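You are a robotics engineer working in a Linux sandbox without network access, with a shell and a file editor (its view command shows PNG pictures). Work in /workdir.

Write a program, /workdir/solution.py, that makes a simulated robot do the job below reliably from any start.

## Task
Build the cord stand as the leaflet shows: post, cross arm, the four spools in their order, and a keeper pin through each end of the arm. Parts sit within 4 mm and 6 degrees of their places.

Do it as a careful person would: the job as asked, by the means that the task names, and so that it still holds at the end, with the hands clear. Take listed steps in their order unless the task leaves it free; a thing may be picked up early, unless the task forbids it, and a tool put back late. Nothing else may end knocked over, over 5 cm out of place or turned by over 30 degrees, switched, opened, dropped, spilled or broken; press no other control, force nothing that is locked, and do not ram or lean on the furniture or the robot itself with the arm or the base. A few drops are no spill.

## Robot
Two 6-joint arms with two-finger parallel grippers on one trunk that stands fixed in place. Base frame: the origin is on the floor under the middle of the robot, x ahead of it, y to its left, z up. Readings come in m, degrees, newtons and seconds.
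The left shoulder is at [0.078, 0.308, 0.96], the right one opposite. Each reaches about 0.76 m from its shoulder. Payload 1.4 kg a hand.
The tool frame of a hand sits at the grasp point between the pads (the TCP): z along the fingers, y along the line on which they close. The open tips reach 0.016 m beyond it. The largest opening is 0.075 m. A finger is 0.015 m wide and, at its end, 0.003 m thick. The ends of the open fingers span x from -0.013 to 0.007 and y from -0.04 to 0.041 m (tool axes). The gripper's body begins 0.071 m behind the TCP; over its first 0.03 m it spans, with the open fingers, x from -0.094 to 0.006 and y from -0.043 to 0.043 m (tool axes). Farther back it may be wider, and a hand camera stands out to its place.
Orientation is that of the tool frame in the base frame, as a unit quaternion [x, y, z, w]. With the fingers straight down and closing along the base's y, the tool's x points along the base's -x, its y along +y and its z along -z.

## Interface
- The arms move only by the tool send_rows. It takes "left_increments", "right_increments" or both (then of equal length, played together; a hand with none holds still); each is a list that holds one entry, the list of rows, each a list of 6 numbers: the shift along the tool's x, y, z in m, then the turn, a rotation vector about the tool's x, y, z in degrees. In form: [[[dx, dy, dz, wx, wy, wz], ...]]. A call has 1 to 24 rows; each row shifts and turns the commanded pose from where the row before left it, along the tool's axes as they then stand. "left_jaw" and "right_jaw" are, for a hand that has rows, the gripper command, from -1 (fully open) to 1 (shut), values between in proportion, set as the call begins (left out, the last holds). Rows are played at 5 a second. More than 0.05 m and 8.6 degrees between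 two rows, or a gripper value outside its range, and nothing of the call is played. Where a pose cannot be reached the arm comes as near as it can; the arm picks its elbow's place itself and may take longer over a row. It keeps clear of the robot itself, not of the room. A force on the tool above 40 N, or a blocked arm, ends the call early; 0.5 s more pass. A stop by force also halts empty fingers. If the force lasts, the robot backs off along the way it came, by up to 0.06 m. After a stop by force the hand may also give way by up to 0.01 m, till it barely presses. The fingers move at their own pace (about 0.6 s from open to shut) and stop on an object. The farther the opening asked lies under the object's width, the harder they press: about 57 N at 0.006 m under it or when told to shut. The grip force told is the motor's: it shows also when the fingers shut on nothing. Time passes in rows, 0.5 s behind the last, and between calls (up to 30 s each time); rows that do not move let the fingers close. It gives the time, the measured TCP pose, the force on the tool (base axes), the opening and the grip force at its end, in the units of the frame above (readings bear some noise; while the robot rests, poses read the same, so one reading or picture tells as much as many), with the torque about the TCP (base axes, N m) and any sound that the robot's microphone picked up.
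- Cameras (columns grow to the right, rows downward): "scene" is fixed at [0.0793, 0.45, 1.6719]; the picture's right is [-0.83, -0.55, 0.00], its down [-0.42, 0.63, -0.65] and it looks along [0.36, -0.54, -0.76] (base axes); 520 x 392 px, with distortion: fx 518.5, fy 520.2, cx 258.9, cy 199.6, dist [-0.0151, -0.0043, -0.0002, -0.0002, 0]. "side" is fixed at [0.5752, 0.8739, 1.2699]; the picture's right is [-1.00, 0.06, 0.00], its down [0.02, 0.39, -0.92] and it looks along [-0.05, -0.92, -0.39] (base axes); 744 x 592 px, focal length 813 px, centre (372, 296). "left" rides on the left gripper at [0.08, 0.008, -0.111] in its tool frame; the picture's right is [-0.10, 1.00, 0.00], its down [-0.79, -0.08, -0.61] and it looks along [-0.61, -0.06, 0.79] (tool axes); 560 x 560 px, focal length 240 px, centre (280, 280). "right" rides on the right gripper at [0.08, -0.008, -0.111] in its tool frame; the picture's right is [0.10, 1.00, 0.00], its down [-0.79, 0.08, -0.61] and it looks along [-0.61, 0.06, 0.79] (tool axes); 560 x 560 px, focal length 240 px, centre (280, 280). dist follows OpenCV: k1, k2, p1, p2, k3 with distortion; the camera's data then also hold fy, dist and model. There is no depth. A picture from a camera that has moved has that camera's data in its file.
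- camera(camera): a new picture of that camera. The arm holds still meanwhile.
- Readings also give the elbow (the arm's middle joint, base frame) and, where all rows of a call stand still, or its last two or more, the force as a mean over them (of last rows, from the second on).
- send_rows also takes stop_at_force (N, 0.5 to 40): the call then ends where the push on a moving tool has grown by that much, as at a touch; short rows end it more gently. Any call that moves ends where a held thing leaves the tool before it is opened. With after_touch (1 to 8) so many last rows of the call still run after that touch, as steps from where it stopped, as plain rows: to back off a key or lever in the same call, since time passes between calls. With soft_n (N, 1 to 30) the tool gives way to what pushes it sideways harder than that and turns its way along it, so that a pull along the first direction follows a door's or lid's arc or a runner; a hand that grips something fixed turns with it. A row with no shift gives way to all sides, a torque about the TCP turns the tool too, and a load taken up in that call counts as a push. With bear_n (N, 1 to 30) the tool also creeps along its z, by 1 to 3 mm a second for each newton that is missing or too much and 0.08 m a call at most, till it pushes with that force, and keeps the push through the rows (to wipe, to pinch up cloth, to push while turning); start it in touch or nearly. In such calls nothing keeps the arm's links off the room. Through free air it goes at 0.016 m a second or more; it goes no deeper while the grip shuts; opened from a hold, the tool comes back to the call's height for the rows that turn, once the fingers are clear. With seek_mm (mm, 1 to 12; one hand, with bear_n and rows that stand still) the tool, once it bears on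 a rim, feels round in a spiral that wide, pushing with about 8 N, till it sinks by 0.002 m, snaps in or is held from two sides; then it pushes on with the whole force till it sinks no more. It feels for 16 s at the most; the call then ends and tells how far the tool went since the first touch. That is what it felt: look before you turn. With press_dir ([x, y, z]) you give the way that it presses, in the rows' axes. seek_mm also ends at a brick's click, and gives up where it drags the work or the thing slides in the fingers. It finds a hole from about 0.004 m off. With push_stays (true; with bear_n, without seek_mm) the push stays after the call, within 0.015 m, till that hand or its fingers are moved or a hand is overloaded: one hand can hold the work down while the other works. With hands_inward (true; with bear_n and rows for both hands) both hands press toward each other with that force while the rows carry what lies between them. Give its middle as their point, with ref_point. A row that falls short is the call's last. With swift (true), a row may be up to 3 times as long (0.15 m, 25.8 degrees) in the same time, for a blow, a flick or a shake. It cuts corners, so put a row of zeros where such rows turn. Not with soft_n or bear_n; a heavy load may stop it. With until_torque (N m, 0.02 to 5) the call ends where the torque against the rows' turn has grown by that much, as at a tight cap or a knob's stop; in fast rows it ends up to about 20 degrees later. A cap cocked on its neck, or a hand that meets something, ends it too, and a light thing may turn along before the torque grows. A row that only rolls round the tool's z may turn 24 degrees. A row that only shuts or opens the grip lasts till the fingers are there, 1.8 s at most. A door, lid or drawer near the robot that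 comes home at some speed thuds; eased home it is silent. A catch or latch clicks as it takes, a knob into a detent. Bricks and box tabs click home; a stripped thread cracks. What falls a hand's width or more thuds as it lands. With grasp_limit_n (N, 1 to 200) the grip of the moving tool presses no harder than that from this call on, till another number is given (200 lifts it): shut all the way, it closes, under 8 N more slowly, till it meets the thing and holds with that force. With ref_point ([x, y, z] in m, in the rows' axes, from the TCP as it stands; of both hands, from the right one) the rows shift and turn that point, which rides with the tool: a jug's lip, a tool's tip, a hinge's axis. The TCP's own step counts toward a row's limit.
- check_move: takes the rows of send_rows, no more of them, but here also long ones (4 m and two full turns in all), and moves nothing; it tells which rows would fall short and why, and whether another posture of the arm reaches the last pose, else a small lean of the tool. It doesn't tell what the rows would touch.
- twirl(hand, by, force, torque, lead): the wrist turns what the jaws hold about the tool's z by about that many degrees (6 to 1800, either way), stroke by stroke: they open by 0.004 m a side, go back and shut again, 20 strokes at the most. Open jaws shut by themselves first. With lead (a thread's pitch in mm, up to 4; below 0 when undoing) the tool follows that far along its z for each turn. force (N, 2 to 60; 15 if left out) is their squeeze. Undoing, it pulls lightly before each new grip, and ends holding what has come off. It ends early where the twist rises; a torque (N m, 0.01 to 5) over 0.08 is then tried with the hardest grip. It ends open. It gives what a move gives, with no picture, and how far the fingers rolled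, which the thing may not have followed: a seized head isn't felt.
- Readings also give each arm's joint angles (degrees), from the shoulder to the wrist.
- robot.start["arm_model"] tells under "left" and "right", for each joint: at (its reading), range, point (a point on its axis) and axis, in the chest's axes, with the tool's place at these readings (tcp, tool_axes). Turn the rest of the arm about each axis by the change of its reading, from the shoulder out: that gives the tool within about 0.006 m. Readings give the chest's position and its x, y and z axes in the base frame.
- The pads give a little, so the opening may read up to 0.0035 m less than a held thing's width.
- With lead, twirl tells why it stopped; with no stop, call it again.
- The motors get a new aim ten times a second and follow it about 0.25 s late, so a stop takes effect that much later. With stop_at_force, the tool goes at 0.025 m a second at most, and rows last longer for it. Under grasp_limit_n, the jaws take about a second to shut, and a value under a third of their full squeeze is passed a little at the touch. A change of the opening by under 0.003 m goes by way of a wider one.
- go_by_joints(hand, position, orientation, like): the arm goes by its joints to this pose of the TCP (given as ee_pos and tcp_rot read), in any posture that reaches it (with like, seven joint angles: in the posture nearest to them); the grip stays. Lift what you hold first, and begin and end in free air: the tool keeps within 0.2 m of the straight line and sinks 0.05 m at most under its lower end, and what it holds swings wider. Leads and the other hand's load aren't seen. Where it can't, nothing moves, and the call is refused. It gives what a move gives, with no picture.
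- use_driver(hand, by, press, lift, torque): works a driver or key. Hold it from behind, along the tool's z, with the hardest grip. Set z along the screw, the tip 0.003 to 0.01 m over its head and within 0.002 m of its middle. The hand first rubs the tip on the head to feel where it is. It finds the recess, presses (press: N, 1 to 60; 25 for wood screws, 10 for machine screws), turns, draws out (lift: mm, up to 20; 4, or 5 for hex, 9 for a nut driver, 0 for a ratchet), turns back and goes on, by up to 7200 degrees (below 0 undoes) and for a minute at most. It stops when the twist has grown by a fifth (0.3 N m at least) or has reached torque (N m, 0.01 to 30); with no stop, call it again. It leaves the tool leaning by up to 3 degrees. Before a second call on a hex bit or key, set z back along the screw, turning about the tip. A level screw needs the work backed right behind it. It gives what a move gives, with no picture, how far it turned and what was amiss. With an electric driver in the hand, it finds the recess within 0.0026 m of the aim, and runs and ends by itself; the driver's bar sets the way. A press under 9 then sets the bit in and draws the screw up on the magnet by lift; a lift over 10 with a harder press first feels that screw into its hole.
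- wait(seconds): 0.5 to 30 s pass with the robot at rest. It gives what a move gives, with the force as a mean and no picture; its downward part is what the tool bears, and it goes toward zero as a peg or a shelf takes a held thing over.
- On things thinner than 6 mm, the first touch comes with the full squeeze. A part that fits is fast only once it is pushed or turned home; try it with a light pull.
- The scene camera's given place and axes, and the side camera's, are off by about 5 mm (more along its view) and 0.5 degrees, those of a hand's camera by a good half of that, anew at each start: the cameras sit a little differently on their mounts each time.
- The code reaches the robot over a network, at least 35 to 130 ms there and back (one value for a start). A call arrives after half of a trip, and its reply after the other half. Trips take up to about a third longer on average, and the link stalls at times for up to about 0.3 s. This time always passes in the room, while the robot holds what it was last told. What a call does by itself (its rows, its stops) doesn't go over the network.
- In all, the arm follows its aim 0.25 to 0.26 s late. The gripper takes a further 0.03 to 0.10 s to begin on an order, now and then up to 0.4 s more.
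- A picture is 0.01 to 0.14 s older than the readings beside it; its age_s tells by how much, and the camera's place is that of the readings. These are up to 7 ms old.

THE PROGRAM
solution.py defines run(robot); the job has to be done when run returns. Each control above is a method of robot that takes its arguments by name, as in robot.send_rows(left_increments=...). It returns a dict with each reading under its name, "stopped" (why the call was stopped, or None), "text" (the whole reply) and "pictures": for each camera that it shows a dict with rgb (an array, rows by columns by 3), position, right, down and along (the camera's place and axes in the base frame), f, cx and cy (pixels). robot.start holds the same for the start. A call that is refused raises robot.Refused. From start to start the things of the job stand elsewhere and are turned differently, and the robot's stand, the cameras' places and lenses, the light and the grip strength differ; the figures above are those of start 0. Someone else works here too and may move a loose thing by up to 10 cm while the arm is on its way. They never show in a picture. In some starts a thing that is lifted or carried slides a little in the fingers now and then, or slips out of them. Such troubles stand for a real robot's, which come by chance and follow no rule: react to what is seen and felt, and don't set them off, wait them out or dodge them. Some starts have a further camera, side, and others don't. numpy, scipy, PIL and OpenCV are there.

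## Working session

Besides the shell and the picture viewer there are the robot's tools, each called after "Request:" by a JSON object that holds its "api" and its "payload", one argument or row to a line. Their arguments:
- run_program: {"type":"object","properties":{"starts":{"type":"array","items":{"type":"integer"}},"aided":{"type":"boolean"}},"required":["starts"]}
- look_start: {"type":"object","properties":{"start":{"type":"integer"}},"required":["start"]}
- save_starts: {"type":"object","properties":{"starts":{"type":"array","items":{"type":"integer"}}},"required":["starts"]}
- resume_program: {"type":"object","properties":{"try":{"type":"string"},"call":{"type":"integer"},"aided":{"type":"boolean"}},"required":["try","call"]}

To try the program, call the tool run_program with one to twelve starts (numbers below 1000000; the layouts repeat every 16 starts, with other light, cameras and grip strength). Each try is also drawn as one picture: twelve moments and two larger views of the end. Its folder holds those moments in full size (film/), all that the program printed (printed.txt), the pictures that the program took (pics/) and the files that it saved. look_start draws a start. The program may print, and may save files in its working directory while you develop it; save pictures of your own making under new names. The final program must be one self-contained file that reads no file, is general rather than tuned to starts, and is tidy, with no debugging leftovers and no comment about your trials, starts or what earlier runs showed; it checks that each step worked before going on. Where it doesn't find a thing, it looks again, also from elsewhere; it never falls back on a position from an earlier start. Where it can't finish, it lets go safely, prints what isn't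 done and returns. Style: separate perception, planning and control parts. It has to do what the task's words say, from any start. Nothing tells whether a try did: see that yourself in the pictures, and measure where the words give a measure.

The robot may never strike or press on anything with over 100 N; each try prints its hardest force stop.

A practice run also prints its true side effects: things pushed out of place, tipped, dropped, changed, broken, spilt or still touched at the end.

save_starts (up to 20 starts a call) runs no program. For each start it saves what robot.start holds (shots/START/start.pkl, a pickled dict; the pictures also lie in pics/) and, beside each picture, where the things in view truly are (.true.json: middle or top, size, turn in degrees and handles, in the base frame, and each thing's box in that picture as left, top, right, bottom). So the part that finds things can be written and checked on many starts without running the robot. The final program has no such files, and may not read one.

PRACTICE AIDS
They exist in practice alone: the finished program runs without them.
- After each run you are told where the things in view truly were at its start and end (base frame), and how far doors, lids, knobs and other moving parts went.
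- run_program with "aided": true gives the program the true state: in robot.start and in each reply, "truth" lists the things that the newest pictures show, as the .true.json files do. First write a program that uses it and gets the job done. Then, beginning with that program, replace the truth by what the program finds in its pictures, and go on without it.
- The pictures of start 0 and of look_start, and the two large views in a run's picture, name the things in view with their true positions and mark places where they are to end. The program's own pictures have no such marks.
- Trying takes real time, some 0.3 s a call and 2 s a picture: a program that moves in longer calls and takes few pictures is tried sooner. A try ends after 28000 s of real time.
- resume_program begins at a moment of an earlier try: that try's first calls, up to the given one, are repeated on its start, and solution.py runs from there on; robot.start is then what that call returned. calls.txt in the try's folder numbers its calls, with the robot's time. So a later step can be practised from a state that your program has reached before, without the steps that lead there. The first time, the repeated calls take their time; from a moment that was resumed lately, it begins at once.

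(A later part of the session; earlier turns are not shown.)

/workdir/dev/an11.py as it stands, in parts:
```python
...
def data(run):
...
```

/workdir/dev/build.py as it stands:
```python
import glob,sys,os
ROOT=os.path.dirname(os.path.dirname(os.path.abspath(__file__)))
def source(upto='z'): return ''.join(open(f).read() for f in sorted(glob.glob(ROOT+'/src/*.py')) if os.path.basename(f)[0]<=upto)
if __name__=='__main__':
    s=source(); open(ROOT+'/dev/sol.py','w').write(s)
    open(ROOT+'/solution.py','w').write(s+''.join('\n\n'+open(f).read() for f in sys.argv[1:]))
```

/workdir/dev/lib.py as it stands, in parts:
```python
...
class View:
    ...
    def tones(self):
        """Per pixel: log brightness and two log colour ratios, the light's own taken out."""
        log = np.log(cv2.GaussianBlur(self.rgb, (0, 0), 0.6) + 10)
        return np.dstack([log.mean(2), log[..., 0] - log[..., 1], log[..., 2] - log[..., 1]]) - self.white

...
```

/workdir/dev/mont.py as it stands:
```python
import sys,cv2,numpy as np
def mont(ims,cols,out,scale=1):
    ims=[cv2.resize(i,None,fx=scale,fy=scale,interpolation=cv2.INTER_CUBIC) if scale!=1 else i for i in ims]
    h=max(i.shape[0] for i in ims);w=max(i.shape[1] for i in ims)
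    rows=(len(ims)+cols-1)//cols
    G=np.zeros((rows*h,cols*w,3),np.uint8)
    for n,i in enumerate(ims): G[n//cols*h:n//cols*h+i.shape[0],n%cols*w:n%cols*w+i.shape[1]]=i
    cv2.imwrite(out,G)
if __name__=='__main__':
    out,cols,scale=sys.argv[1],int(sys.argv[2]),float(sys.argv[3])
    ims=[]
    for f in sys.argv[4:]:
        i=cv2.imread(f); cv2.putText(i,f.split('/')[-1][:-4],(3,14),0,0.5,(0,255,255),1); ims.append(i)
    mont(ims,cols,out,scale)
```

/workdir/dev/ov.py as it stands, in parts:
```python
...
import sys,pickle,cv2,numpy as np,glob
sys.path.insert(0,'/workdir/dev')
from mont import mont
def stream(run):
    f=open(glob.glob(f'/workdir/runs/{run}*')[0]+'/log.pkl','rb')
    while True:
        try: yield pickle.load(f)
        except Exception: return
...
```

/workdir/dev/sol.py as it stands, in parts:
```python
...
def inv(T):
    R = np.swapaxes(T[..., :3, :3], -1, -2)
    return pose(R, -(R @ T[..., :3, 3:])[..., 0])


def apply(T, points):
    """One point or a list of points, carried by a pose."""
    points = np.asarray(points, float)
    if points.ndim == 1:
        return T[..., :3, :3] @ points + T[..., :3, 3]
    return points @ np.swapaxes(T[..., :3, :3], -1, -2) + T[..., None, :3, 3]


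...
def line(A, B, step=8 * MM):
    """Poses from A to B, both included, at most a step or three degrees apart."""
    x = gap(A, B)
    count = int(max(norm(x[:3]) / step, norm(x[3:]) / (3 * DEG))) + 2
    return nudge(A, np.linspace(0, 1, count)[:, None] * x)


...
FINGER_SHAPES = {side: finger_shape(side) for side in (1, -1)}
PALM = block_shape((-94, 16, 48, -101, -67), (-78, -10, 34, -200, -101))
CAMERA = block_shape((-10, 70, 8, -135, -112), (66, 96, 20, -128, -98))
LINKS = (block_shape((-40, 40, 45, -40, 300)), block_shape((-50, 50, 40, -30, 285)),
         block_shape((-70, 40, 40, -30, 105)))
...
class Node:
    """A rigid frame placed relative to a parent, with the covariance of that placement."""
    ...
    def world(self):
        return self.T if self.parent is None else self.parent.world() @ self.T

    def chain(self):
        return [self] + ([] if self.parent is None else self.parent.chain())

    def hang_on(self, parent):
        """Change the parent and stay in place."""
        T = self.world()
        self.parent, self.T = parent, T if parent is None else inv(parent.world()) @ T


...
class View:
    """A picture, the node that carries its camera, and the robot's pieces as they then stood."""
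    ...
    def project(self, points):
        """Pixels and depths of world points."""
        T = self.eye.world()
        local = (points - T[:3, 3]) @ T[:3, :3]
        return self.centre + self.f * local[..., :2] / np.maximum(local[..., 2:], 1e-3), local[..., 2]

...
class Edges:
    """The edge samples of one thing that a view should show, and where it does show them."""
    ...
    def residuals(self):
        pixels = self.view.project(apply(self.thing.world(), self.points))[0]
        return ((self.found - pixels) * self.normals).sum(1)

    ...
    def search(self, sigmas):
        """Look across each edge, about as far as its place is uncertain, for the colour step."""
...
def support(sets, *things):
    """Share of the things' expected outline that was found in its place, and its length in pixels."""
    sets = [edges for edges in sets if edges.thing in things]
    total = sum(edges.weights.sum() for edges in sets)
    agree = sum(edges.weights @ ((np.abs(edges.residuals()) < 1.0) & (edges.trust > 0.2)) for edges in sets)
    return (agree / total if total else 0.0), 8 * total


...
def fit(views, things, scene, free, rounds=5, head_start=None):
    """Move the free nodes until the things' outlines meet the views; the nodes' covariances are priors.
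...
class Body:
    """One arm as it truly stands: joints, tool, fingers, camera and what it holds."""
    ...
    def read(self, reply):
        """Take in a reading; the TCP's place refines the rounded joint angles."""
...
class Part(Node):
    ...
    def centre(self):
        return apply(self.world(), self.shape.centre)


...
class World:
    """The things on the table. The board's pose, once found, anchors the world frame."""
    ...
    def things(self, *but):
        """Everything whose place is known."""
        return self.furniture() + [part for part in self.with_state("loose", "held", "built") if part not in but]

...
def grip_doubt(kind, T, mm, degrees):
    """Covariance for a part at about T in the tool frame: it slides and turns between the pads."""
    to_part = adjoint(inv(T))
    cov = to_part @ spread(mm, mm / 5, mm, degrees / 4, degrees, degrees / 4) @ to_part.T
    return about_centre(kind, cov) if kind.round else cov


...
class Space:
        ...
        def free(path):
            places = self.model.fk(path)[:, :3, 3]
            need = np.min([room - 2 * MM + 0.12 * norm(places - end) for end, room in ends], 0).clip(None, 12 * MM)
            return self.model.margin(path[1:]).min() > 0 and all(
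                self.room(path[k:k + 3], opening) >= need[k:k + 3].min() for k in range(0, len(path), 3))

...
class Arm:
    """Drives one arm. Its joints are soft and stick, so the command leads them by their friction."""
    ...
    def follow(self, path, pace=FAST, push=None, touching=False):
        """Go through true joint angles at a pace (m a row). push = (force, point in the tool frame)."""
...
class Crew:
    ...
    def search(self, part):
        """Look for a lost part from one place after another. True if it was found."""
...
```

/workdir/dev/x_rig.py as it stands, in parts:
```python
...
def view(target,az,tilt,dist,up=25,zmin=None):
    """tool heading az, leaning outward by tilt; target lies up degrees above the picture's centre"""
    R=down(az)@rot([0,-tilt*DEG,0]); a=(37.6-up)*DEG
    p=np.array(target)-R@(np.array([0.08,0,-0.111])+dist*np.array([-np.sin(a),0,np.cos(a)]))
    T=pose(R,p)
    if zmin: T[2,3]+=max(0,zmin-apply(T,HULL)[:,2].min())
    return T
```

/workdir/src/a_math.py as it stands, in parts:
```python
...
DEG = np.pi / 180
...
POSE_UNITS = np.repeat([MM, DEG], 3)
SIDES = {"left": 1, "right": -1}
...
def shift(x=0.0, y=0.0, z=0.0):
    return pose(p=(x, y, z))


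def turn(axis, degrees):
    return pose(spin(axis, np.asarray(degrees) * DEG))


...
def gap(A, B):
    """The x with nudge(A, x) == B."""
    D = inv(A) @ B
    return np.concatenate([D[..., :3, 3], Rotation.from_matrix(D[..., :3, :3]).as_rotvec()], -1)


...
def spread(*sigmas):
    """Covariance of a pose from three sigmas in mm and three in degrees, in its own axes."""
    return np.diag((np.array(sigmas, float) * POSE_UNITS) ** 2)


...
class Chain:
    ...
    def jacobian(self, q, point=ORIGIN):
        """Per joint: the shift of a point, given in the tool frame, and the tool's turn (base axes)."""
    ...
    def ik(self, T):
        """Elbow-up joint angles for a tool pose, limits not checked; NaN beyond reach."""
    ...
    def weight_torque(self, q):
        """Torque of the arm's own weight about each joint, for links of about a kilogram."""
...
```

```bash
cd /workdir; cat > dev/an12.py <<'EOF'
import sys; sys.path.insert(0,'dev')
from an11 import *
import matplotlib
EOF
python -c "import matplotlib" 2>&1; cat > dev/an12.py <<'EOF'
import sys; sys.path.insert(0,'dev')
from an11 import *
for run in sys.argv[1:]:
  D=data(run)
  for side in SIDES:
    print(run,side); R=[]
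    E=[d for d in D if d['side']==side and not d['jaw'] and not d['stopped'] and len(d['cmd'])<=24 and len(d['cmd'])>=5 and d['clock']<330]
    for j in range(6):
        X=[];y=[]
        for d in E:
            last=d['cmd'][-2]; mid=d['cmd'][-1]; way=np.sign(np.round((last-mid)/DEG,3))
            seq=np.vstack([d['prev'],d['cmd'][:-1]])[:,j]
            if way[j]==0 or np.isnan(seq).any(): continue
            if (np.diff(seq)*way[j]<-1e-4).any() or (d['q1']-d['q0'])[j]*way[j]<.3*DEG: continue
            t=d['chain'].weight_torque(d['q1'])[j]
            X.append([way[j],way[j]*abs(t),1,t]); y.append((last-d['q1'])[j]/DEG)
        X=np.array(X);y=np.array(y)
        if len(y)<8: continue
        w=np.ones(len(y))
        for _ in range(5):
            c=np.linalg.solve(X.T@(X*w[:,None])+np.diag([1e-6,.01,1e-6,.01]),X.T@(w*y)); r=y-X@c; w=1/(1+(r/.3)**2)
        c0=np.linalg.lstsq(X[:,[0,2]]*w[:,None],y*w,rcond=None)[0]
        print('  j',j,'n',len(y),'F0 Ft D0 Dt',c,'mad %.2f'%(1.48*np.median(abs(r))),'| const',c0,'mad %.2f'%(1.48*np.median(abs(y-X[:,[0,2]]@c0))),'t range',X[:,3].min().round(1),X[:,3].max().round(1))
EOF
python dev/an12.py 009_start33 009_start34 009_start35 009_start43
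```

```text
Traceback (most recent call last):
  File "<string>", line 1, in <module>
    import matplotlib
ModuleNotFoundError: No module named 'matplotlib'
009_start33 left
  j 1 n 11 F0 Ft D0 Dt [ 0.28  0.16  0.27 -0.07] mad 0.09 | const [ 1.25 -0.09] mad 0.23 t range 4.8 8.5
  j 2 n 11 F0 Ft D0 Dt [ 1.08 -0.1  -0.69  0.19] mad 0.21 | const [ 0.77 -0.04] mad 0.21 t range 2.7 3.9
  j 3 n 12 F0 Ft D0 Dt [ 0.64  0.36 -0.13  0.17] mad 0.21 | const [ 0.69 -0.16] mad 0.21 t range -0.2 1.0
  j 4 n 8 F0 Ft D0 Dt [ 0.63  0.24 -0.04 -0.36] mad 0.18 | const [ 0.71 -0.08] mad 0.10 t range -0.2 0.5
009_start33 right
  j 0 n 24 F0 Ft D0 Dt [ 0.32  0.   -0.09  0.  ] mad 0.16 | const [ 0.33 -0.09] mad 0.14 t range 0.0 0.0
  j 1 n 32 F0 Ft D0 Dt [ 0.05  0.21  0.27 -0.08] mad 0.32 | const [ 1.48 -0.25] mad 0.42 t range 4.6 8.6
  j 2 n 37 F0 Ft D0 Dt [ 0.53  0.1   1.45 -0.45] mad 0.40 | const [ 0.89 -0.22] mad 0.43 t range 3.5 4.0
  j 3 n 34 F0 Ft D0 Dt [ 0.68  0.42  0.01 -0.55] mad 0.18 | const [ 0.78 -0.08] mad 0.21 t range -0.1 0.3
  j 4 n 20 F0 Ft D0 Dt [ 0.57  0.61 -0.03 -0.24] mad 0.12 | const [ 0.65 -0.09] mad 0.16 t range -0.0 0.5
  j 5 n 20 F0 Ft D0 Dt [ 0.61 -0.81 -0.09  0.68] mad 0.09 | const [ 0.6 -0.1] mad 0.11 t range -0.1 0.0
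009_start34 left
  j 0 n 23 F0 Ft D0 Dt [0.5  0.   0.12 0.  ] mad 0.10 | const [0.5  0.12] mad 0.09 t range -0.0 -0.0
  j 1 n 34 F0 Ft D0 Dt [ 0.6   0.1   0.11 -0.04] mad 0.15 | const [ 1.3  -0.21] mad 0.25 t range 4.6 9.5
  j 2 n 42 F0 Ft D0 Dt [ 0.37  0.15  0.43 -0.15] mad 0.20 | const [ 0.87 -0.08] mad 0.29 t range 2.3 4.1
  j 3 n 37 F0 Ft D0 Dt [ 0.76  0.07 -0.23 -0.46] mad 0.37 | const [ 0.76 -0.35] mad 0.46 t range -0.2 1.0
  j 4 n 23 F0 Ft D0 Dt [ 0.84  0.26  0.08 -0.91] mad 0.19 | const [1.02 0.18] mad 0.35 t range -0.5 0.5
  j 5 n 24 F0 Ft D0 Dt [ 0.68 -0.57 -0.07 -0.38] mad 0.16 | const [ 0.63 -0.08] mad 0.17 t range -0.1 0.1
009_start34 right
  j 0 n 13 F0 Ft D0 Dt [ 0.34  0.   -0.02  0.  ] mad 0.13 | const [ 0.34 -0.01] mad 0.14 t range 0.0 0.0
  j 1 n 15 F0 Ft D0 Dt [ 0.4   0.13  0.07 -0.04] mad 0.11 | const [ 1.22 -0.07] mad 0.18 t range 4.6 8.4
  j 2 n 18 F0 Ft D0 Dt [ 0.59  0.06  0.81 -0.28] mad 0.22 | const [ 0.76 -0.24] mad 0.23 t range 3.3 4.0
  j 3 n 17 F0 Ft D0 Dt [ 0.31  1.11 -0.06 -0.4 ] mad 0.28 | const [ 0.74 -0.23] mad 0.38 t range -0.2 1.2
  j 4 n 14 F0 Ft D0 Dt [ 0.56  0.25  0.01 -0.54] mad 0.15 | const [ 0.66 -0.01] mad 0.19 t range -0.1 0.4
  j 5 n 14 F0 Ft D0 Dt [ 0.68 -0.17  0.04 -0.57] mad 0.12 | const [0.68 0.05] mad 0.14 t range -0.2 0.0
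009_start35 left
  j 0 n 20 F0 Ft D0 Dt [0.39 0.   0.01 0.  ] mad 0.15 | const [0.39 0.02] mad 0.15 t range -0.0 -0.0
  j 1 n 28 F0 Ft D0 Dt [ 0.23  0.15 -0.08 -0.04] mad 0.13 | const [ 1.2  -0.27] mad 0.52 t range 3.0 9.9
  j 2 n 33 F0 Ft D0 Dt [-0.18  0.28  0.97 -0.26] mad 0.27 | const [ 0.89 -0.04] mad 0.32 t range 1.5 4.2
  j 3 n 27 F0 Ft D0 Dt [ 0.64  0.5  -0.18  0.02] mad 0.18 | const [ 0.88 -0.17] mad 0.24 t range -0.2 0.9
  j 4 n 19 F0 Ft D0 Dt [ 0.55  0.65 -0.02 -0.36] mad 0.10 | const [ 0.69 -0.04] mad 0.16 t range -0.2 0.5
  j 5 n 17 F0 Ft D0 Dt [ 0.76  0.1  -0.09 -0.09] mad 0.15 | const [ 0.76 -0.09] mad 0.15 t range -0.2 0.1
009_start35 right
  j 0 n 17 F0 Ft D0 Dt [0.34 0.   0.02 0.  ] mad 0.19 | const [0.35 0.02] mad 0.20 t range 0.0 0.0
  j 1 n 21 F0 Ft D0 Dt [ 0.84  0.04 -0.29  0.02] mad 0.22 | const [ 1.13 -0.16] mad 0.23 t range -1.0 9.5
  j 2 n 31 F0 Ft D0 Dt [ 3.78 -0.78  1.06 -0.37] mad 0.28 | const [ 0.87 -0.32] mad 0.43 t range 3.3 4.6
  j 3 n 25 F0 Ft D0 Dt [ 0.59  0.26 -0.08 -0.25] mad 0.26 | const [ 0.65 -0.1 ] mad 0.23 t range -0.2 0.9
  j 4 n 18 F0 Ft D0 Dt [ 0.69  0.07 -0.01 -1.04] mad 0.17 | const [ 0.79 -0.02] mad 0.28 t range -0.3 0.3
  j 5 n 18 F0 Ft D0 Dt [ 0.66 -1.36 -0.03  0.17] mad 0.14 | const [ 0.63 -0.04] mad 0.18 t range -0.1 0.0
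009_start43 left
  j 1 n 9 F0 Ft D0 Dt [-0.35  0.22  0.04 -0.02] mad 0.10 | const [ 1.2  -0.07] mad 0.48 t range 4.7 9.4
  j 2 n 12 F0 Ft D0 Dt [ 0.51  0.1  -0.24 -0.02] mad 0.28 | const [ 0.86 -0.32] mad 0.23 t range 2.8 4.2
  j 3 n 11 F0 Ft D0 Dt [ 0.74  0.2   0.24 -0.22] mad 0.17 | const [0.86 0.11] mad 0.17 t range -0.0 1.3
  j 5 n 8 F0 Ft D0 Dt [ 0.53 -0.19  0.08  0.1 ] mad 0.12 | const [0.51 0.09] mad 0.10 t range -0.1 0.2
009_start43 right
  j 0 n 21 F0 Ft D0 Dt [0.4  0.   0.04 0.  ] mad 0.12 | const [0.4  0.04] mad 0.13 t range 0.0 0.0
  j 1 n 33 F0 Ft D0 Dt [ 0.12  0.17 -0.   -0.04] mad 0.28 | const [ 1.26 -0.16] mad 0.35 t range 4.6 10.0
  j 2 n 34 F0 Ft D0 Dt [ 1.   -0.01 -1.05  0.25] mad 0.22 | const [ 0.94 -0.15] mad 0.26 t range 2.5 4.1
  j 3 n 36 F0 Ft D0 Dt [ 0.54  1.08  0.29 -1.13] mad 0.37 | const [ 0.93 -0.09] mad 0.33 t range -0.2 1.2
  j 4 n 22 F0 Ft D0 Dt [ 0.67  0.66  0.03 -0.48] mad 0.16 | const [0.76 0.08] mad 0.19 t range -0.4 0.3
  j 5 n 25 F0 Ft D0 Dt [ 0.64  0.21  0.02 -0.86] mad 0.13 | const [0.66 0.02] mad 0.13 t range -0.2 0.1
```

```bash
cd /workdir; cat > dev/an13.py <<'EOF'
import sys; sys.path.insert(0,'dev')
from an11 import *
ALL=[]
for run in sys.argv[1:]:
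  D=data(run)
  for side in SIDES:
    for k,d in enumerate(D):
        if d['side']!=side or d['jaw'] or d['stopped'] or not 5<=len(d['cmd'])<=24 or np.abs(d['force']).max()>3.5: continue
        last=d['cmd'][-2]; mid=d['cmd'][-1]; way=np.sign(np.round((last-mid)/DEG,3))
        seq=np.vstack([d['prev'],d['cmd'][:-1]])
        if np.isnan(seq).any(): continue
        ok=(way!=0)&~(np.diff(seq,axis=0)*way<-1e-4).any(0)&((d['q1']-d['q0'])*way>.3*DEG)
        ALL.append(dict(run=run+side,k=k,ok=ok,way=way,t=d['chain'].weight_torque(d['q1']),lag=(last-d['q1'])/DEG,J=d['chain'].jacobian(d['q1']),held=d['held'],dq=(d['q1']-d['q0'])/DEG,n=len(seq),last_step=(seq[-4]-seq[-5])/DEG))
runs=sorted({a['run'] for a in ALL}); n=len(runs)
for j in range(6):
    S=[a for a in ALL if a['ok'][j]]
    X=np.array([np.r_[a['way'][j],a['way'][j]*abs(a['t'][j]),1,a['t'][j],a['last_step'][j],a['way'][j]*np.eye(n)[runs.index(a['run'])],np.eye(n)[runs.index(a['run'])]] for a in S]); y=np.array([a['lag'][j] for a in S]); w=np.ones(len(y))
    for _ in range(6):
        c=np.linalg.solve(X.T@(X*w[:,None])+np.diag([1e-3]*5+[2]*(2*n)),X.T@(w*y)); r=y-X@c; w=1/(1+(r/.4)**2)
    for a,x in zip(S,r): a.setdefault('r',np.full(6,np.nan))[j]=x
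    print(j,len(y),'F0 Ft D0 Dt step',c[:5].round(3),'Fvar %.2f Dvar %.2f'%(c[5:5+n].std(),c[5+n:].std()),'mad %.2f'%(1.48*np.median(abs(r))))
S=[a for a in ALL if a['ok'][:4].all()]
R=np.array([a['r'] for a in S]); print(len(S)); print(np.corrcoef(R[:,:4].T))
C=np.array([a['J'][:,:4]@a['r'][:4]*DEG/POSE_UNITS for a in S]); print('cart mad',1.48*np.median(abs(C),0),'std',C.std(0))
print('pitch sum',1.48*np.median(abs(R[:,1:4].sum(1))))
P=[(a,b) for a,b in zip(S,S[1:]) if a['run']==b['run'] and b['k']==a['k']+1]
A=np.array([np.r_[a['J'][:3,:4]@a['r'][:4],b['J'][:3,:4]@b['r'][:4]] for a,b in P]); print(len(P),np.corrcoef(A.T)[:3,3:].diagonal())
EOF
python dev/an13.py 009_start33 009_start34 009_start35 009_start43
```

```text
0 185 F0 Ft D0 Dt step [ 0.44  0.   -0.    0.   -0.03] Fvar 0.06 Dvar 0.07 mad 0.13
1 248 F0 Ft D0 Dt step [ 0.3   0.15  0.04 -0.05  0.03] Fvar 0.08 Dvar 0.11 mad 0.19
2 289 F0 Ft D0 Dt step [ 0.57  0.08 -0.14 -0.01  0.01] Fvar 0.04 Dvar 0.11 mad 0.32
3 261 F0 Ft D0 Dt step [ 0.53  0.46 -0.07 -0.26  0.06] Fvar 0.06 Dvar 0.10 mad 0.32
4 181 F0 Ft D0 Dt step [ 0.65  0.25  0.02 -0.67  0.03] Fvar 0.09 Dvar 0.05 mad 0.17
5 186 F0 Ft D0 Dt step [ 0.59 -0.04 -0.   -0.45  0.03] Fvar 0.05 Dvar 0.05 mad 0.15
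142
[[ 1.    0.12  0.01  0.02]
 [ 0.12  1.   -0.14  0.39]
 [ 0.01 -0.14  1.   -0.65]
 [ 0.02  0.39 -0.65  1.  ]]
cart mad [1.03 1.   1.66 0.16 0.25 0.13] std [1.32 1.1  4.42 0.44 0.64 0.13]
pitch sum 0.3421594372465961
33 [0.27 0.27 0.74]
```

```bash
cd /workdir; cat dev/x_fric.py; cat dev/an8.py dev/an9.py dev/an10.py | head -70; head -c 1500 runs/009_start34/calls.txt
```

```text
def run(robot):
    g=Rig(robot); H=('left','right')
    def both(qs,**k):
        kw={}
        for h in H:
            K=g.K[h]; seq=[g.qc[h]]+[base[h]+q*DEG for q in qs]; P=[K.fk(q) for q in seq]; g.qc[h]=seq[-1]
            kw[h+'_increments']=[[row(a,b) for a,b in zip(P,P[1:])]]
        return g.call('send_rows',**kw,**k)
    base={}
    for h,y in(('left',.15),('right',-.15)):
        T=tilted([.44,y,.96],h,35); g.jump(h,T); base[h]=g.qc[h].copy()
    robot.wait(seconds=2)
    one=np.ones(6); alt=np.array([1,1,-1,1,1,1.])
    def show(tag):
        print(tag.ljust(24),*[(g.q(h)-base[h])/DEG for h in H],round(g.r['clock'],1))
    def ramp(a,b,n): return list(np.linspace(a,b,n+1)[1:])
    d=np.array([.35,1.4,.8,.9,.65,.7])
    for rep in range(2):
      for dist,n in((3,2),(3,6),(1.5,1),(1.5,4),(.8,1)):
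        for s in(alt,-alt):
            both([-s*(d+dist)]*4+ramp(-s*(d+dist),-s*(dist-d),1)+ramp(-s*(dist-d),s*d,n)+[s*d]*4); show(f'appr {dist} {n} {s[0]}')
    g.call('wait',seconds=2); show('wait')
    for K_,m in((0,1),(.5,1),(1,1),(2,1)):
        both([-alt*(d+3)]*4+ramp(-alt*(d+3),alt*d,4)+[alt*d]*4); show('reset')
        for k in range(1,7):
            c=alt*(d+.15*k); both([c+alt*K_*d]*m+[c]*4); show(f'kick {K_} to {.15*k:.2f}')
    # decaying dither around the target
    for tgt in(0,.2,.4,.1,-.3,0):
        seq=[alt*tgt+alt*d*a*(-1)**i for i,a in enumerate(np.linspace(2.6,.6,10)) for _ in range(2)]
        both(seq+[alt*tgt]*3); show(f'dither {tgt}')
    for tgt in(0,.2,.4,.1,-.3,0):
        seq=[alt*tgt+alt*d*a*(-1)**i for i,a in enumerate(np.linspace(3.5,.8,20))]
        both(seq+[alt*tgt]*3); show(f'fast dither {tgt}')
    r=g.r; print({k:v for k,v in r.items() if k not in('pictures','text','truth')})
    p=robot.start['pictures']['left']; print({k:v for k,v in p.items() if k!='rgb'})
    g.save()
import sys,pickle,re; sys.path.insert(0,'dev')
from lib import *
np.set_printoptions(precision=2,suppress=True,linewidth=200)
s=pickle.load(open('shots/1/start.pkl','rb')); K={h:Chain(s,h) for h in('left','right')}
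exec(open('dev/x_rig.py').read())
U=np.repeat([MM,DEG],3)
for run in('17','18'):
    rows=[l for l in open(f'runs/006_start{run}/printed.txt') if l.startswith('appr')]
    for hi,(h,y) in enumerate((('left',.15),('right',-.15))):
        q0=K[h].ik(tilted([.44,y,.96],h,35)); J=K[h].jacobian(q0)
        A=np.array([[float(x) for x in re.findall(r'\[(.*?)\]',l)[hi].split()] for l in rows])
        for sgn in(0,1):
            B=A[sgn::2]; X=((B-B.mean(0))*DEG)@J.T/U
            print(run,h,sgn,'mean',B.mean(0),'sd q',B.std(0),'sd cart',X.std(0))
            if run=='17' and h=='right': print(X)
import sys,pickle,re; sys.path.insert(0,'dev')
from lib import *
np.set_printoptions(precision=2,suppress=True,linewidth=200)
L=pickle.load(open('runs/005_start1/log.pkl','rb'))+pickle.load(open('runs/004_start1/log.pkl','rb'))[1:]; K={h:Chain(L[0][2],h) for h in('left','right')}
X=[];Y=[]
for n,k,r in L[1:]:
    if n!='send_rows': continue
    h='left' if 'left_increments' in k else 'right'
    rows=np.array(k[h+'_increments'][0])
    if len(rows)<4 or np.abs(rows[-3:]).max()>1e-9: continue
    q=np.array(r[h+'_joint angles'])[REAL_JOINTS]*DEG; qc=k['qc'][h]
    if qc.shape!=(6,): qc=K[h].ik(qc)
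    tau=K[h].jacobian(q).T@np.r_[r[h+'_wrist_force'],r[h+'_ft_torque']]
    X.append(q-qc);Y.append(tau)
    if len(X)<24: print(h[0],(q-qc)/DEG,tau,r[h+'_wrist_force'])
X=np.array(X);Y=np.array(Y)
for j in range(6):
    A=np.c_[X[:,j],np.ones(len(X))]; c=np.linalg.lstsq(A,Y[:,j],rcond=None)[0]; print(j,c,np.std(A@c-Y[:,j]).round(3),np.std(Y[:,j]).round(3))
import sys,pickle,re; sys.path.insert(0,'dev')
from lib import *
from mont import mont
np.set_printoptions(precision=1,suppress=True,linewidth=200)
MOUNT={'left':pose(rot(np.array([-28.42,-31.32,91.75])*DEG),[.080,.008,-.1117]),'right':pose(rot(np.array([-30.6,-27.7,81.1])*DEG),[.080,-.008,-.1117])}
pts={'right':dict(A=[(606,64),(610,110),(548,555),(412,448),(358,541)],B=[(1113,110),(1096,175),(1102,705),(1316,508),(1365,586),(1180,708)]),
 'left':dict(A=[(595,104),(610,155),(607,655),(420,466),(380,545),(535,655)],B=[(1085,55),(1079,100),(1139,507),(1272,408),(1320,492)])}
for h in pts:
    M=MOUNT[h]
    for k,y in(('A',-.0375),('B',.0375)):
        P=(np.array(pts[h][k])+.5)/4-.5+[70,230]; r=np.c_[(P-279.5)/240.4,np.ones(len(P))]@M[:3,:3].T
        print(h,k,(M[:3,3]+r*((y-M[1,3])/r[:,1:2]))[:,[0,2]]*1000)
ims=[]
for h in('left','right'):
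  for s in range(16):
    p=pickle.load(open(f'shots/{s}/start.pkl','rb'))['pictures'][h]; print(p['f'],end=' ')
    i=p['rgb'][225:305,190:380,::-1].copy(); i=cv2.resize(i,None,fx=2.5,fy=2.5,interpolation=cv2.INTER_CUBIC)
    for x,y in((219,247),(350,258)) if h=='right' else((217,256),(343,245)): cv2.circle(i,(int((x-190)*2.5),int((y-225)*2.5)),2,(0,0,255),-1)
    ims.append(i)
mont(ims,4,'v/a.png')
1 0.8 s camera
2 0.9 s camera
3 4.2 s go_by_joints
4 9.2 s send_rows
5 10.0 s go_by_joints
6 13.9 s send_rows
7 14.0 s camera
8 17.1 s send_rows
9 17.2 s camera
10 19.4 s send_rows
11 19.5 s camera
12 23.0 s send_rows
13 26.1 s send_rows
14 26.2 s camera
15 29.3 s send_rows
16 29.4 s camera
17 31.9 s send_rows
18 31.9 s camera
19 51.2 s send_rows
20 52.8 s send_rows
21 52.8 s camera
22 54.2 s camera
23 54.3 s camera
24 58.2 s send_rows
25 58.2 s camera
26 60.7 s send_rows
27 60.8 s camera
28 63.0 s send_rows
29 64.5 s send_rows
30 66.1 s send_rows
31 67.6 s send_rows
32 69.2 s send_rows
33 71.7 s send_rows
34 74.3 s send_rows
35 79.8 s send_rows
36 81.8 s send_rows
37 81.8 s camera
38 82.0 s camera
39 84.2 s send_rows
40 85.7 s send_rows
41 87.3 s send_rows
42 88.8 s send_rows
43 90.4 s send_rows
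44 91.9 s send_rows
45 92.0 s camera
46 92.1 s camera
47 93.8 s send_rows
48 95.4 s send_rows
49 97.0 s send_rows
50 97.0 s camera
51 97.2 s camera
52 99.5 s send_rows
53 99.5 s camera
54 99.7 s camera
55 102.0 s send_rows
56 103.8 s send_rows
57 105.3 s send_rows
58 105.4 s camera
59 105.5 s camera
60 107.4 s send_rows
61 110.1 s send_rows
62 110.2 s camera
63 110.3 s camera
64 116.1 s send_rows
65 117.0 s send_rows
66 121.9 s send_rows
67 123.5 s send_rows
68 123.5 s camera
69 125.9 s send_rows
70 127.5 s send_rows
71 127.6 s camera
72 129.7 s send_rows
73 131.2 s send_rows
74 132.9 s send_rows
75 134.4 s send_rows
76 136.0 s send_rows
77 138.6 s send_rows
78 142.0 s send_rows
79 1
```

```bash
cd /workdir; cat > dev/x_noise.py <<'EOF'
def run(robot):
    np.set_printoptions(precision=2, suppress=True, linewidth=200)
    B={h:Body(robot.start,h) for h in SIDES}; b=B['right']; a=Arm(robot,b,B)
    T=shift(.45,-.12,.95)@turn(2,25)@turn(1,150)
    a.follow(np.linspace(b.q,b.model.ik(T),8)[1:])
    def show(tag,r):
        b.read(r); tau=b.chain.jacobian(b.motors).T@np.r_[r['right_wrist_force'],r['right_ft_torque']]
        print(tag,np.array(r['right_wrist_force']),np.array(r['right_ft_torque']),np.array(r['right_ee_pos'])*1000)
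    for k in range(8):
        show('rows',robot.send_rows(right_increments=[[[0]*6]*20]))
        show('wait',robot.wait(seconds=4)); show('wait',robot.wait(seconds=4))
    for k in range(8):
        show('row2',robot.send_rows(right_increments=[[[0,0,.0001,0,0,0],[0,0,-.0001,0,0,0]]+[[0]*6]*18]))
        show('wait',robot.wait(seconds=4))
EOF
python dev/build.py dev/x_noise.py
```

```text
(no output)
```

Request:
{"api": "run_program", "payload": {
  "starts": [34]
}}

```text
start 34: the program ran to its end; ended at 186 s after 42 calls; force stops 0; side effects: none; picture: runs/010_start34/film.png
truly, at the start (base frame, m): stand post middle [0.4, -0.125, 0.811], turned -90.0 degrees; cross arm middle [0.311, -0.123, 0.759], turned 100.0 degrees; black cord spool middle [0.392, 0.332, 0.774], turned 139.0 degrees; red cord spool middle [0.311, 0.187, 0.764], turned -2.0 degrees; green cord spool middle [0.59, 0.294, 0.773], turned -86.0 degrees; blue cord spool middle [0.305, 0.109, 0.764], turned 158.0 degrees; keeper pin middle [0.329, 0.048, 0.759], turned 105.0 degrees; keeper pin middle [0.329, -0.322, 0.759], turned 54.0 degrees; stand foot middle [0.435, 0.025, 0.767], turned -90.0 degrees; blue work board middle [0.475, 0.025, 0.756], turned -90.0 degrees
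truly, at the end (base frame, m): stand post middle [0.4, -0.125, 0.811], turned -90.0 degrees; cross arm middle [0.311, -0.123, 0.759], turned 100.0 degrees; black cord spool middle [0.392, 0.332, 0.774], turned 139.0 degrees; red cord spool middle [0.311, 0.187, 0.764], turned -2.0 degrees; green cord spool middle [0.59, 0.294, 0.773], turned -86.0 degrees; blue cord spool middle [0.305, 0.109, 0.764], turned 158.0 degrees; keeper pin middle [0.329, 0.048, 0.759], turned 105.0 degrees; keeper pin middle [0.329, -0.322, 0.759], turned 54.0 degrees; stand foot middle [0.435, 0.025, 0.767], turned -90.0 degrees; blue work board middle [0.475, 0.025, 0.756], turned -90.0 degrees; cord stand leaflet middle [0.85, -0.018, 0.873], turned -75.0 degrees
4  948.2]
wait [0.8 0.8 0. ] [-0.04  0.04 -0.03] [ 450.9 -121.4  948.2]
wait [0.4 0.1 0.2] [-0.01  0.02 -0.04] [ 450.8 -121.5  948.2]
rows [0.2 0.3 0.1] [ 0.03  0.03 -0.01] [ 450.7 -121.5  948.2]
wait [ 1.4 -0.6 -0.3] [-0.05  0.08  0.02] [ 450.6 -121.5  948.3]
wait [1.1 1.2 0.1] [-0.01  0.03 -0.01] [ 450.6 -121.6  948.3]
rows [0.6 0.7 0.1] [-0.01  0.02 -0.01] [ 450.6 -121.6  948.3]
wait [1.4 0.9 0.3] [ 0.02  0.03 -0.02] [ 450.6 -121.6  948.5]
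wait [ 1.   0.4 -0.3] [-0.03  0.05  0.03] [ 450.6 -121.6  948.5]
rows [ 0.6  0.7 -0.2] [-0.03  0.03 -0.04] [ 450.6 -121.6  948.6]
wait [ 0.3  0.7 -0.1] [-0.01  0.02 -0.02] [ 450.6 -121.6  948.6]
wait [-0.2 -0.1 -0.6] [0.03 0.   0.02] [ 450.  -120.9  948.6]
rows [-0.6 -0.3 -1. ] [ 0.01 -0.01  0.02] [ 450.3 -120.9  948.9]
wait [ 0.3  0.1 -0.9] [ 0.   -0.03 -0.01] [ 450.2 -120.6  949.1]
wait [-1.2 -0.4  0. ] [ 0.02 -0.01 -0.01] [ 450.4 -120.5  949.3]
rows [-0.1 -0.4  0.4] [-0.01 -0.01 -0.01] [ 450.5 -120.5  949.5]
wait [-0.7 -0.5 -1. ] [0.02 0.   0.01] [ 450.9 -120.5  950. ]
wait [-1.1 -1.1 -0.3] [-0.03  0.   -0.04] [ 451.  -120.4  950.2]
rows [-0.1  0.3  1. ] [-0.03 -0.02  0.  ] [ 451.1 -120.3  950.3]
wait [ 0.8 -0.8 -0.2] [-0.02 -0.01  0.03] [ 451.2 -120.3  950.5]
wait [-0.2  0.2 -0.1] [ 0.01 -0.01  0.02] [ 451.1 -120.3  950.4]
rows [0.  0.3 0.5] [-0.01  0.01  0.03] [ 451.2 -120.3  950.5]
wait [ 0.3  0.  -0.3] [-0.01  0.04  0.  ] [ 451.3 -120.2  950.6]
wait [-0.7 -0.2 -0.2] [-0.02  0.    0.02] [ 451.3 -120.2  950.7]
row2 [-0.8  2.1 -0.4] [ 0.02 -0.01  0.02] [ 451.3 -120.1  950.8]
wait [-0.6  0.7  1.2] [-0.01 -0.02 -0.04] [ 451.3 -120.1  950.8]
row2 [ 0.1 -0.3  0. ] [-0.03 -0.03  0.02] [ 451.3 -120.   950.8]
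wait [-0.6  0.4  0.2] [ 0.02 -0.01  0.03] [ 451.3 -120.   950.9]
row2 [ 0.5  0.2 -0.9] [-0.05  0.03  0.01] [ 451.5 -120.4  950.9]
wait [-0.2  0.1 -0.3] [ 0.01 -0.03  0.  ] [ 451.4 -120.5  950.9]
row2 [ 0.5  0.  -0.2] [-0.01 -0.01  0.  ] [ 451.5 -120.1  951.1]
wait [ 0.2 -0.1 -0.6] [ 0.04 -0.01  0.02] [ 451.6 -120.1  951.2]
row2 [-0.1 -0.5  0.1] [0. 0. 0.] [ 451.5 -119.9  951.3]
wait [-0.1 -0.4  0. ] [-0.01  0.02 -0.04] [ 451.6 -119.9  951.4]
row2 [-0.4  0.  -0.2] [ 0.01 -0.01  0.01] [ 451.6 -119.8  951.4]
wait [0.3 0.2 0.1] [0.06 0.02 0.02] [ 451.6 -119.8  951.5]
row2 [-0.5  0.3  0.2] [ 0.01 -0.01 -0.03] [ 451.7 -119.8  951.5]
wait [0.  0.4 0.6] [-0.01 -0.03  0.02] [ 451.7 -119.8  951.6]
row2 [ 0.3  0.  -1.1] [ 0.02 -0.02 -0.01] [ 452.  -120.1  951.7]
wait [-0.4  0.4  0.5] [ 0.02  0.03 -0.02] [ 452.  -120.1  951.7]
```

```bash
cd /workdir; cat > dev/snap.py <<'EOF'
import sys; sys.path.insert(0,'/workdir/dev')
from sol import *
import ov
from mont import mont
np.set_printoptions(precision=2,suppress=True,linewidth=200)
SHAPES=[FINGER_SHAPES[1],FINGER_SHAPES[-1],*LINKS,PALM,CAMERA]
class Log:
    def __init__(s,run):
        s.pics,s.snaps,n={}, [],0
        for a,b,c in ov.stream(run):
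            if a=='camera': n+=1; s.pics[n]=dict(c['pictures'][b['camera']],name=b['camera'],truth=c.get('truth'))
            elif a=='snap': c['n']=b; s.snaps.append(c)
        s.W=World()
    def load(s,d):
        W=s.W; W.board.T=d['board']; W.foot.T,W.foot.cov=d['foot'][1:]
        for p,(state,Tw,T,cov) in zip(W.parts,d['parts']):
            p.state,p.T,p.cov=state,T,cov; p.parent=None if np.allclose(Tw,T) else Node(Tw@inv(T))
        V=[]
        for n,eye,t0,robot in d['views']:
            pic=dict(s.pics[n],rgb=cv2.imdecode(s.pics[n]['rgb'],1)); v=View(pic,Node(eye),[Node(T,None,SHAPES[k]) for T,k in robot]); v.tones+=t0-v.tones[0,0]; v.number=n; V.append(v)
        return W,V,W.parts[d['part']]
    def get(s,n,name,k=0): return s.load([d for d in s.snaps if d['n']==n and name in s.W.parts[d['part']].name][k])
def picture(view,sets,at,r,size=560,label=''):
    c=view.project(at)[0]; sc=size/(2*r)
    M=np.array([[sc,0,size/2-c[0]*sc],[0,sc,size/2-c[1]*sc]]); im=cv2.warpAffine(np.uint8(np.clip(view.rgb,0,255))[...,::-1].copy(),M,(size,size),flags=cv2.INTER_CUBIC)
    f=lambda p: np.int32((np.clip(p,-999,2000)*sc+M[:,2])*16)
    for e in sets:
        if e.view is view:
            for a,b,t,x in zip(view.project(apply(e.thing.world(),e.points))[0],e.found,e.trust,e.residuals()):
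                col=(0,255,0) if t>.2 and abs(x)<1 else (0,0,255) if t>.2 else (255,0,255)
                if t>.2 and abs(x)>=1: cv2.line(im,f(a),f(b),col,1,cv2.LINE_AA,4)
                cv2.circle(im,f(a),14,col,-1,cv2.LINE_AA,4)
    cv2.putText(im,f'{view.number} {label}',(4,16),0,.55,(0,255,255),1); return im
def edges(view,things,scene):
    S=[Edges(view,t,scene) for t in things]
    for e in S: e.search(np.ones(len(e.points)))
    return S
EOF
cat > dev/an14.py <<'EOF'
from snap import *
L=Log('009_start34'); ims=[]
for n,name in((97,'pin'),(103,'pin'),(17,'post'),(31,'cross')):
    W,V,p=L.get(n,name,-1); v=V[-1]
    F=[x for x in v.robot if x.shape in SHAPES[:2]][:2]
    ims.append(picture(v,edges(v,F+[p,W.arm],W.things()),apply(F[0].world(),(0,0,.01)),60))
    print(p.T)
W,V,p=L.get(9,'cross'); ims.append(picture(V[0],edges(V[0],[p],W.things()),p.centre(),200))
W,V,p=L.get(26,'cross'); ims.append(picture(V[0],edges(V[0],[p,W.board,W.foot],W.things()),p.centre(),280))
mont(ims,3,'/workdir/v/a.png')
EOF
python dev/an14.py
```

```text
[[-0.64 -0.   -0.77 -0.  ]
 [ 0.    1.   -0.    0.  ]
 [ 0.77  0.   -0.64  0.01]
 [ 0.    0.    0.    1.  ]]
[[-0.65  0.   -0.76  0.  ]
 [ 0.    1.    0.   -0.  ]
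 [ 0.76  0.   -0.65  0.01]
 [ 0.    0.    0.    1.  ]]
[[-0.86  0.   -0.5   0.03]
 [ 0.01  1.   -0.01 -0.  ]
 [ 0.5  -0.01 -0.86  0.06]
 [ 0.    0.    0.    1.  ]]
[[-0.86 -0.   -0.51  0.01]
 [-0.    1.   -0.    0.  ]
 [ 0.51  0.   -0.86  0.02]
 [ 0.    0.    0.    1.  ]]
```

View /workdir/v/a.png

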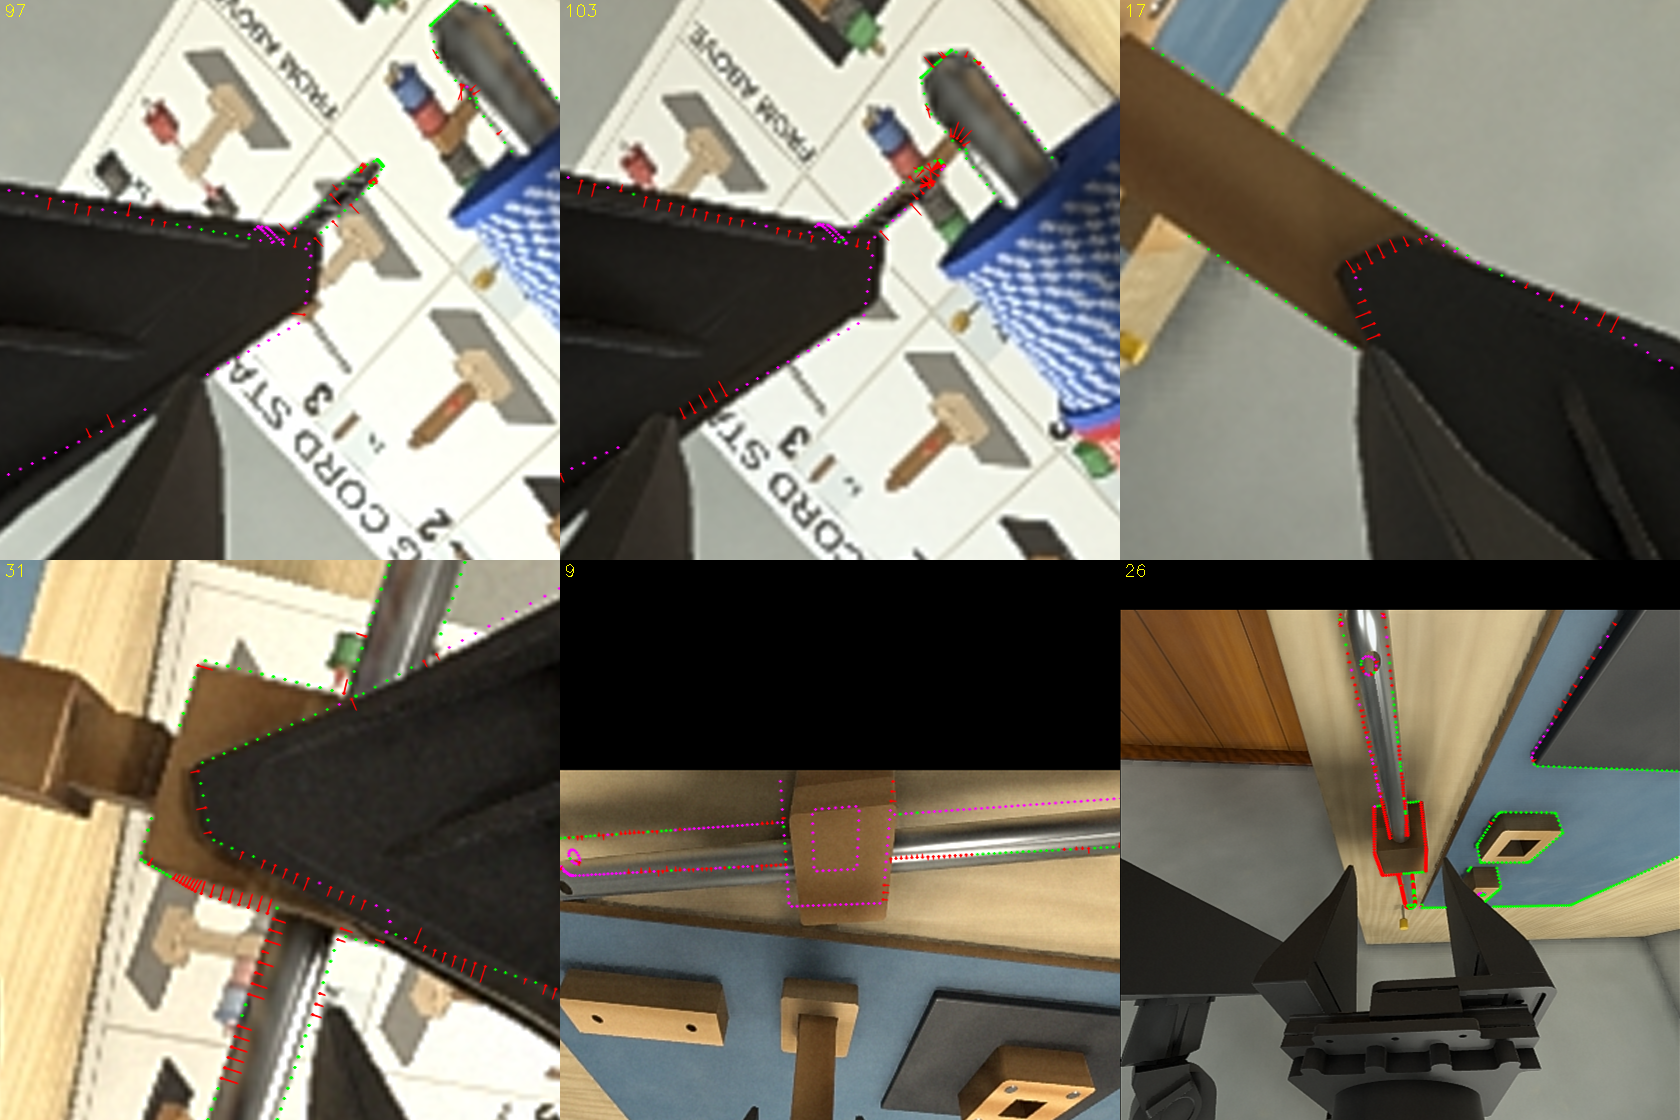

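```bash
cd /workdir; cat >> dev/snap.py <<'EOF'
def pair(L,n,name,k=-1):
    """both views with the holder's tool as a shared node"""
    W,V,p=L.get(n,name,k); own=V[0]; tool=Node(own.robot[-1].T,cov=spread(2,2,2,.5,.5,.5))
    own.eye.hang_on(tool); F=own.robot[-3:-1]
    for f in F+[own.robot[-1]]: f.hang_on(tool)
    if p.state=='held': p.hang_on(tool)
    if len(V)>1: V[1].robot[:2]=F; V[1].eye.cov=spread(2,2,2,.5,.5,.5)
    return W,V,p,tool,F
EOF
cat > dev/an15.py <<'EOF'
from snap import *
ims=[]
for run,items in (('009_start34',((97,'pin'),(103,'pin'),(17,'post'),(31,'cross'),(43,'red'),(75,'blue'))),):
  L=Log(run)
  for n,name in items:
    W,V,p,tool,F=pair(L,n,name); T0,E0,P0=tool.T,V[1].eye.T,p.T
    p.cov=grip_doubt(p.kind,p.T,1.5,3); W.foot.cov=spread(.5,.5,.05,.02,.02,.2)
    things=[W.board,W.foot,p,*F]; free=[tool,V[1].eye,p,W.foot]
    if W.arm.state=='built': things.append(W.arm); W.arm.cov=spread(1,1,.6,1,1,2); free.append(W.arm)
    sets,covs=fit(V,things,W.things(),free,8)
    print(n,'tool',gap(T0,tool.T)/POSE_UNITS,'+-',np.sqrt(np.diag(covs[0]))/POSE_UNITS,'\n   eye',gap(E0,V[1].eye.T)/POSE_UNITS,'+-',np.sqrt(np.diag(covs[1]))/POSE_UNITS,'\n   part',gap(P0,p.T)/POSE_UNITS)
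    print('   ',[[round(support([e for e in sets if e.view is v],t)[0],2) for t in things] for v in V])
    ims.append(picture(V[1],sets,apply(F[0].world(),(0,0,.01)),60))
mont(ims,3,'/workdir/v/a.png')
EOF
python dev/an15.py
```

```text
97 tool [ 0.31 -0.2  -0.63 -0.02 -0.03  0.06] +- [0.29 0.57 0.33 0.1  0.07 0.1 ] 
   eye [-0.18  0.37  0.    0.06  0.02 -0.  ] +- [0.3  0.55 0.28 0.08 0.05 0.04] 
   part [ 0.09 -0.15 -0.3  -0.18 -0.6   0.  ]
    [[np.float64(1.0), np.float64(0.84), np.float64(0.59), np.float64(0.02), np.float64(0.02), np.float64(0.85)], [np.float64(0.99), np.float64(0.79), np.float64(0.61), np.float64(0.01), np.float64(0.0), np.float64(0.86)]]
103 tool [ 0.11 -0.13 -0.28 -0.02 -0.    0.02] +- [0.28 0.52 0.34 0.09 0.07 0.1 ] 
   eye [-0.17  0.01 -0.17  0.    0.01  0.01] +- [0.31 0.55 0.29 0.08 0.05 0.04] 
   part [ 1.15 -0.09  0.17 -0.17 -1.92 -0.  ]
    [[np.float64(1.0), np.float64(0.83), np.float64(0.5), np.float64(0.06), np.float64(0.01), np.float64(0.79)], [np.float64(0.99), np.float64(0.81), np.float64(0.04), np.float64(0.04), 0.0, np.float64(0.69)]]
17 tool [-0.14  0.08  0.1   0.03  0.04  0.01] +- [0.12 0.2  0.13 0.05 0.05 0.02] 
   eye [ 0.1  -0.09 -0.26 -0.02 -0.   -0.03] +- [0.22 0.24 0.31 0.05 0.07 0.07] 
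   part [-0.09 -0.15 -0.28 -0.1  -0.06  0.  ]
    [[np.float64(1.0), np.float64(0.95), np.float64(0.75), np.float64(0.08), np.float64(0.0)], [np.float64(0.98), np.float64(0.74), np.float64(1.0), np.float64(0.06), 0.0]]
31 tool [-0.17 -0.37  0.26 -0.09  0.03  0.03] +- [0.26 0.34 0.21 0.08 0.06 0.07] 
   eye [-0.16  0.31 -0.37  0.06  0.04  0.02] +- [0.41 0.44 0.3  0.07 0.08 0.04] 
   part [-0.01  0.05  0.    0.01  0.02  0.03]
    [[np.float64(1.0), np.float64(1.0), np.float64(0.84), np.float64(0.33), np.float64(0.35)], [np.float64(0.97), np.float64(0.91), np.float64(0.88), np.float64(0.19), np.float64(0.38)]]
43 tool [-0.15 -0.35  0.04 -0.1  -0.02 -0.01] +- [0.27 0.23 0.17 0.07 0.09 0.07] 
   eye [ 0.54  0.12  0.2  -0.   -0.06 -0.03] +- [0.73 0.63 0.42 0.09 0.1  0.06] 
   part [ 0.21  0.02  0.15 -0.03 -0.15 -0.  ]
    [[np.float64(0.99), np.float64(1.0), np.float64(0.8), np.float64(0.31), np.float64(0.84), np.float64(0.99)], [np.float64(0.97), np.float64(0.97), np.float64(0.92), np.float64(0.28), 0.0, np.float64(0.88)]]
75 tool [ 0.05  0.12  0.26  0.11  0.03 -0.03] +- [0.36 0.28 0.47 0.19 0.11 0.1 ] 
   eye [-0.26 -0.39 -0.15 -0.04  0.03  0.01] +- [1.02 0.74 0.54 0.1  0.13 0.08] 
   part [ 0.08 -0.01  0.08 -0.11  0.13  0.  ]
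    [[np.float64(0.96), np.float64(1.0), np.float64(0.84), np.float64(0.29), np.float64(0.77), np.float64(0.95)], [np.float64(0.97), np.float64(0.92), np.float64(0.8), np.float64(0.33), 0.0, np.float64(0.76)]]
```

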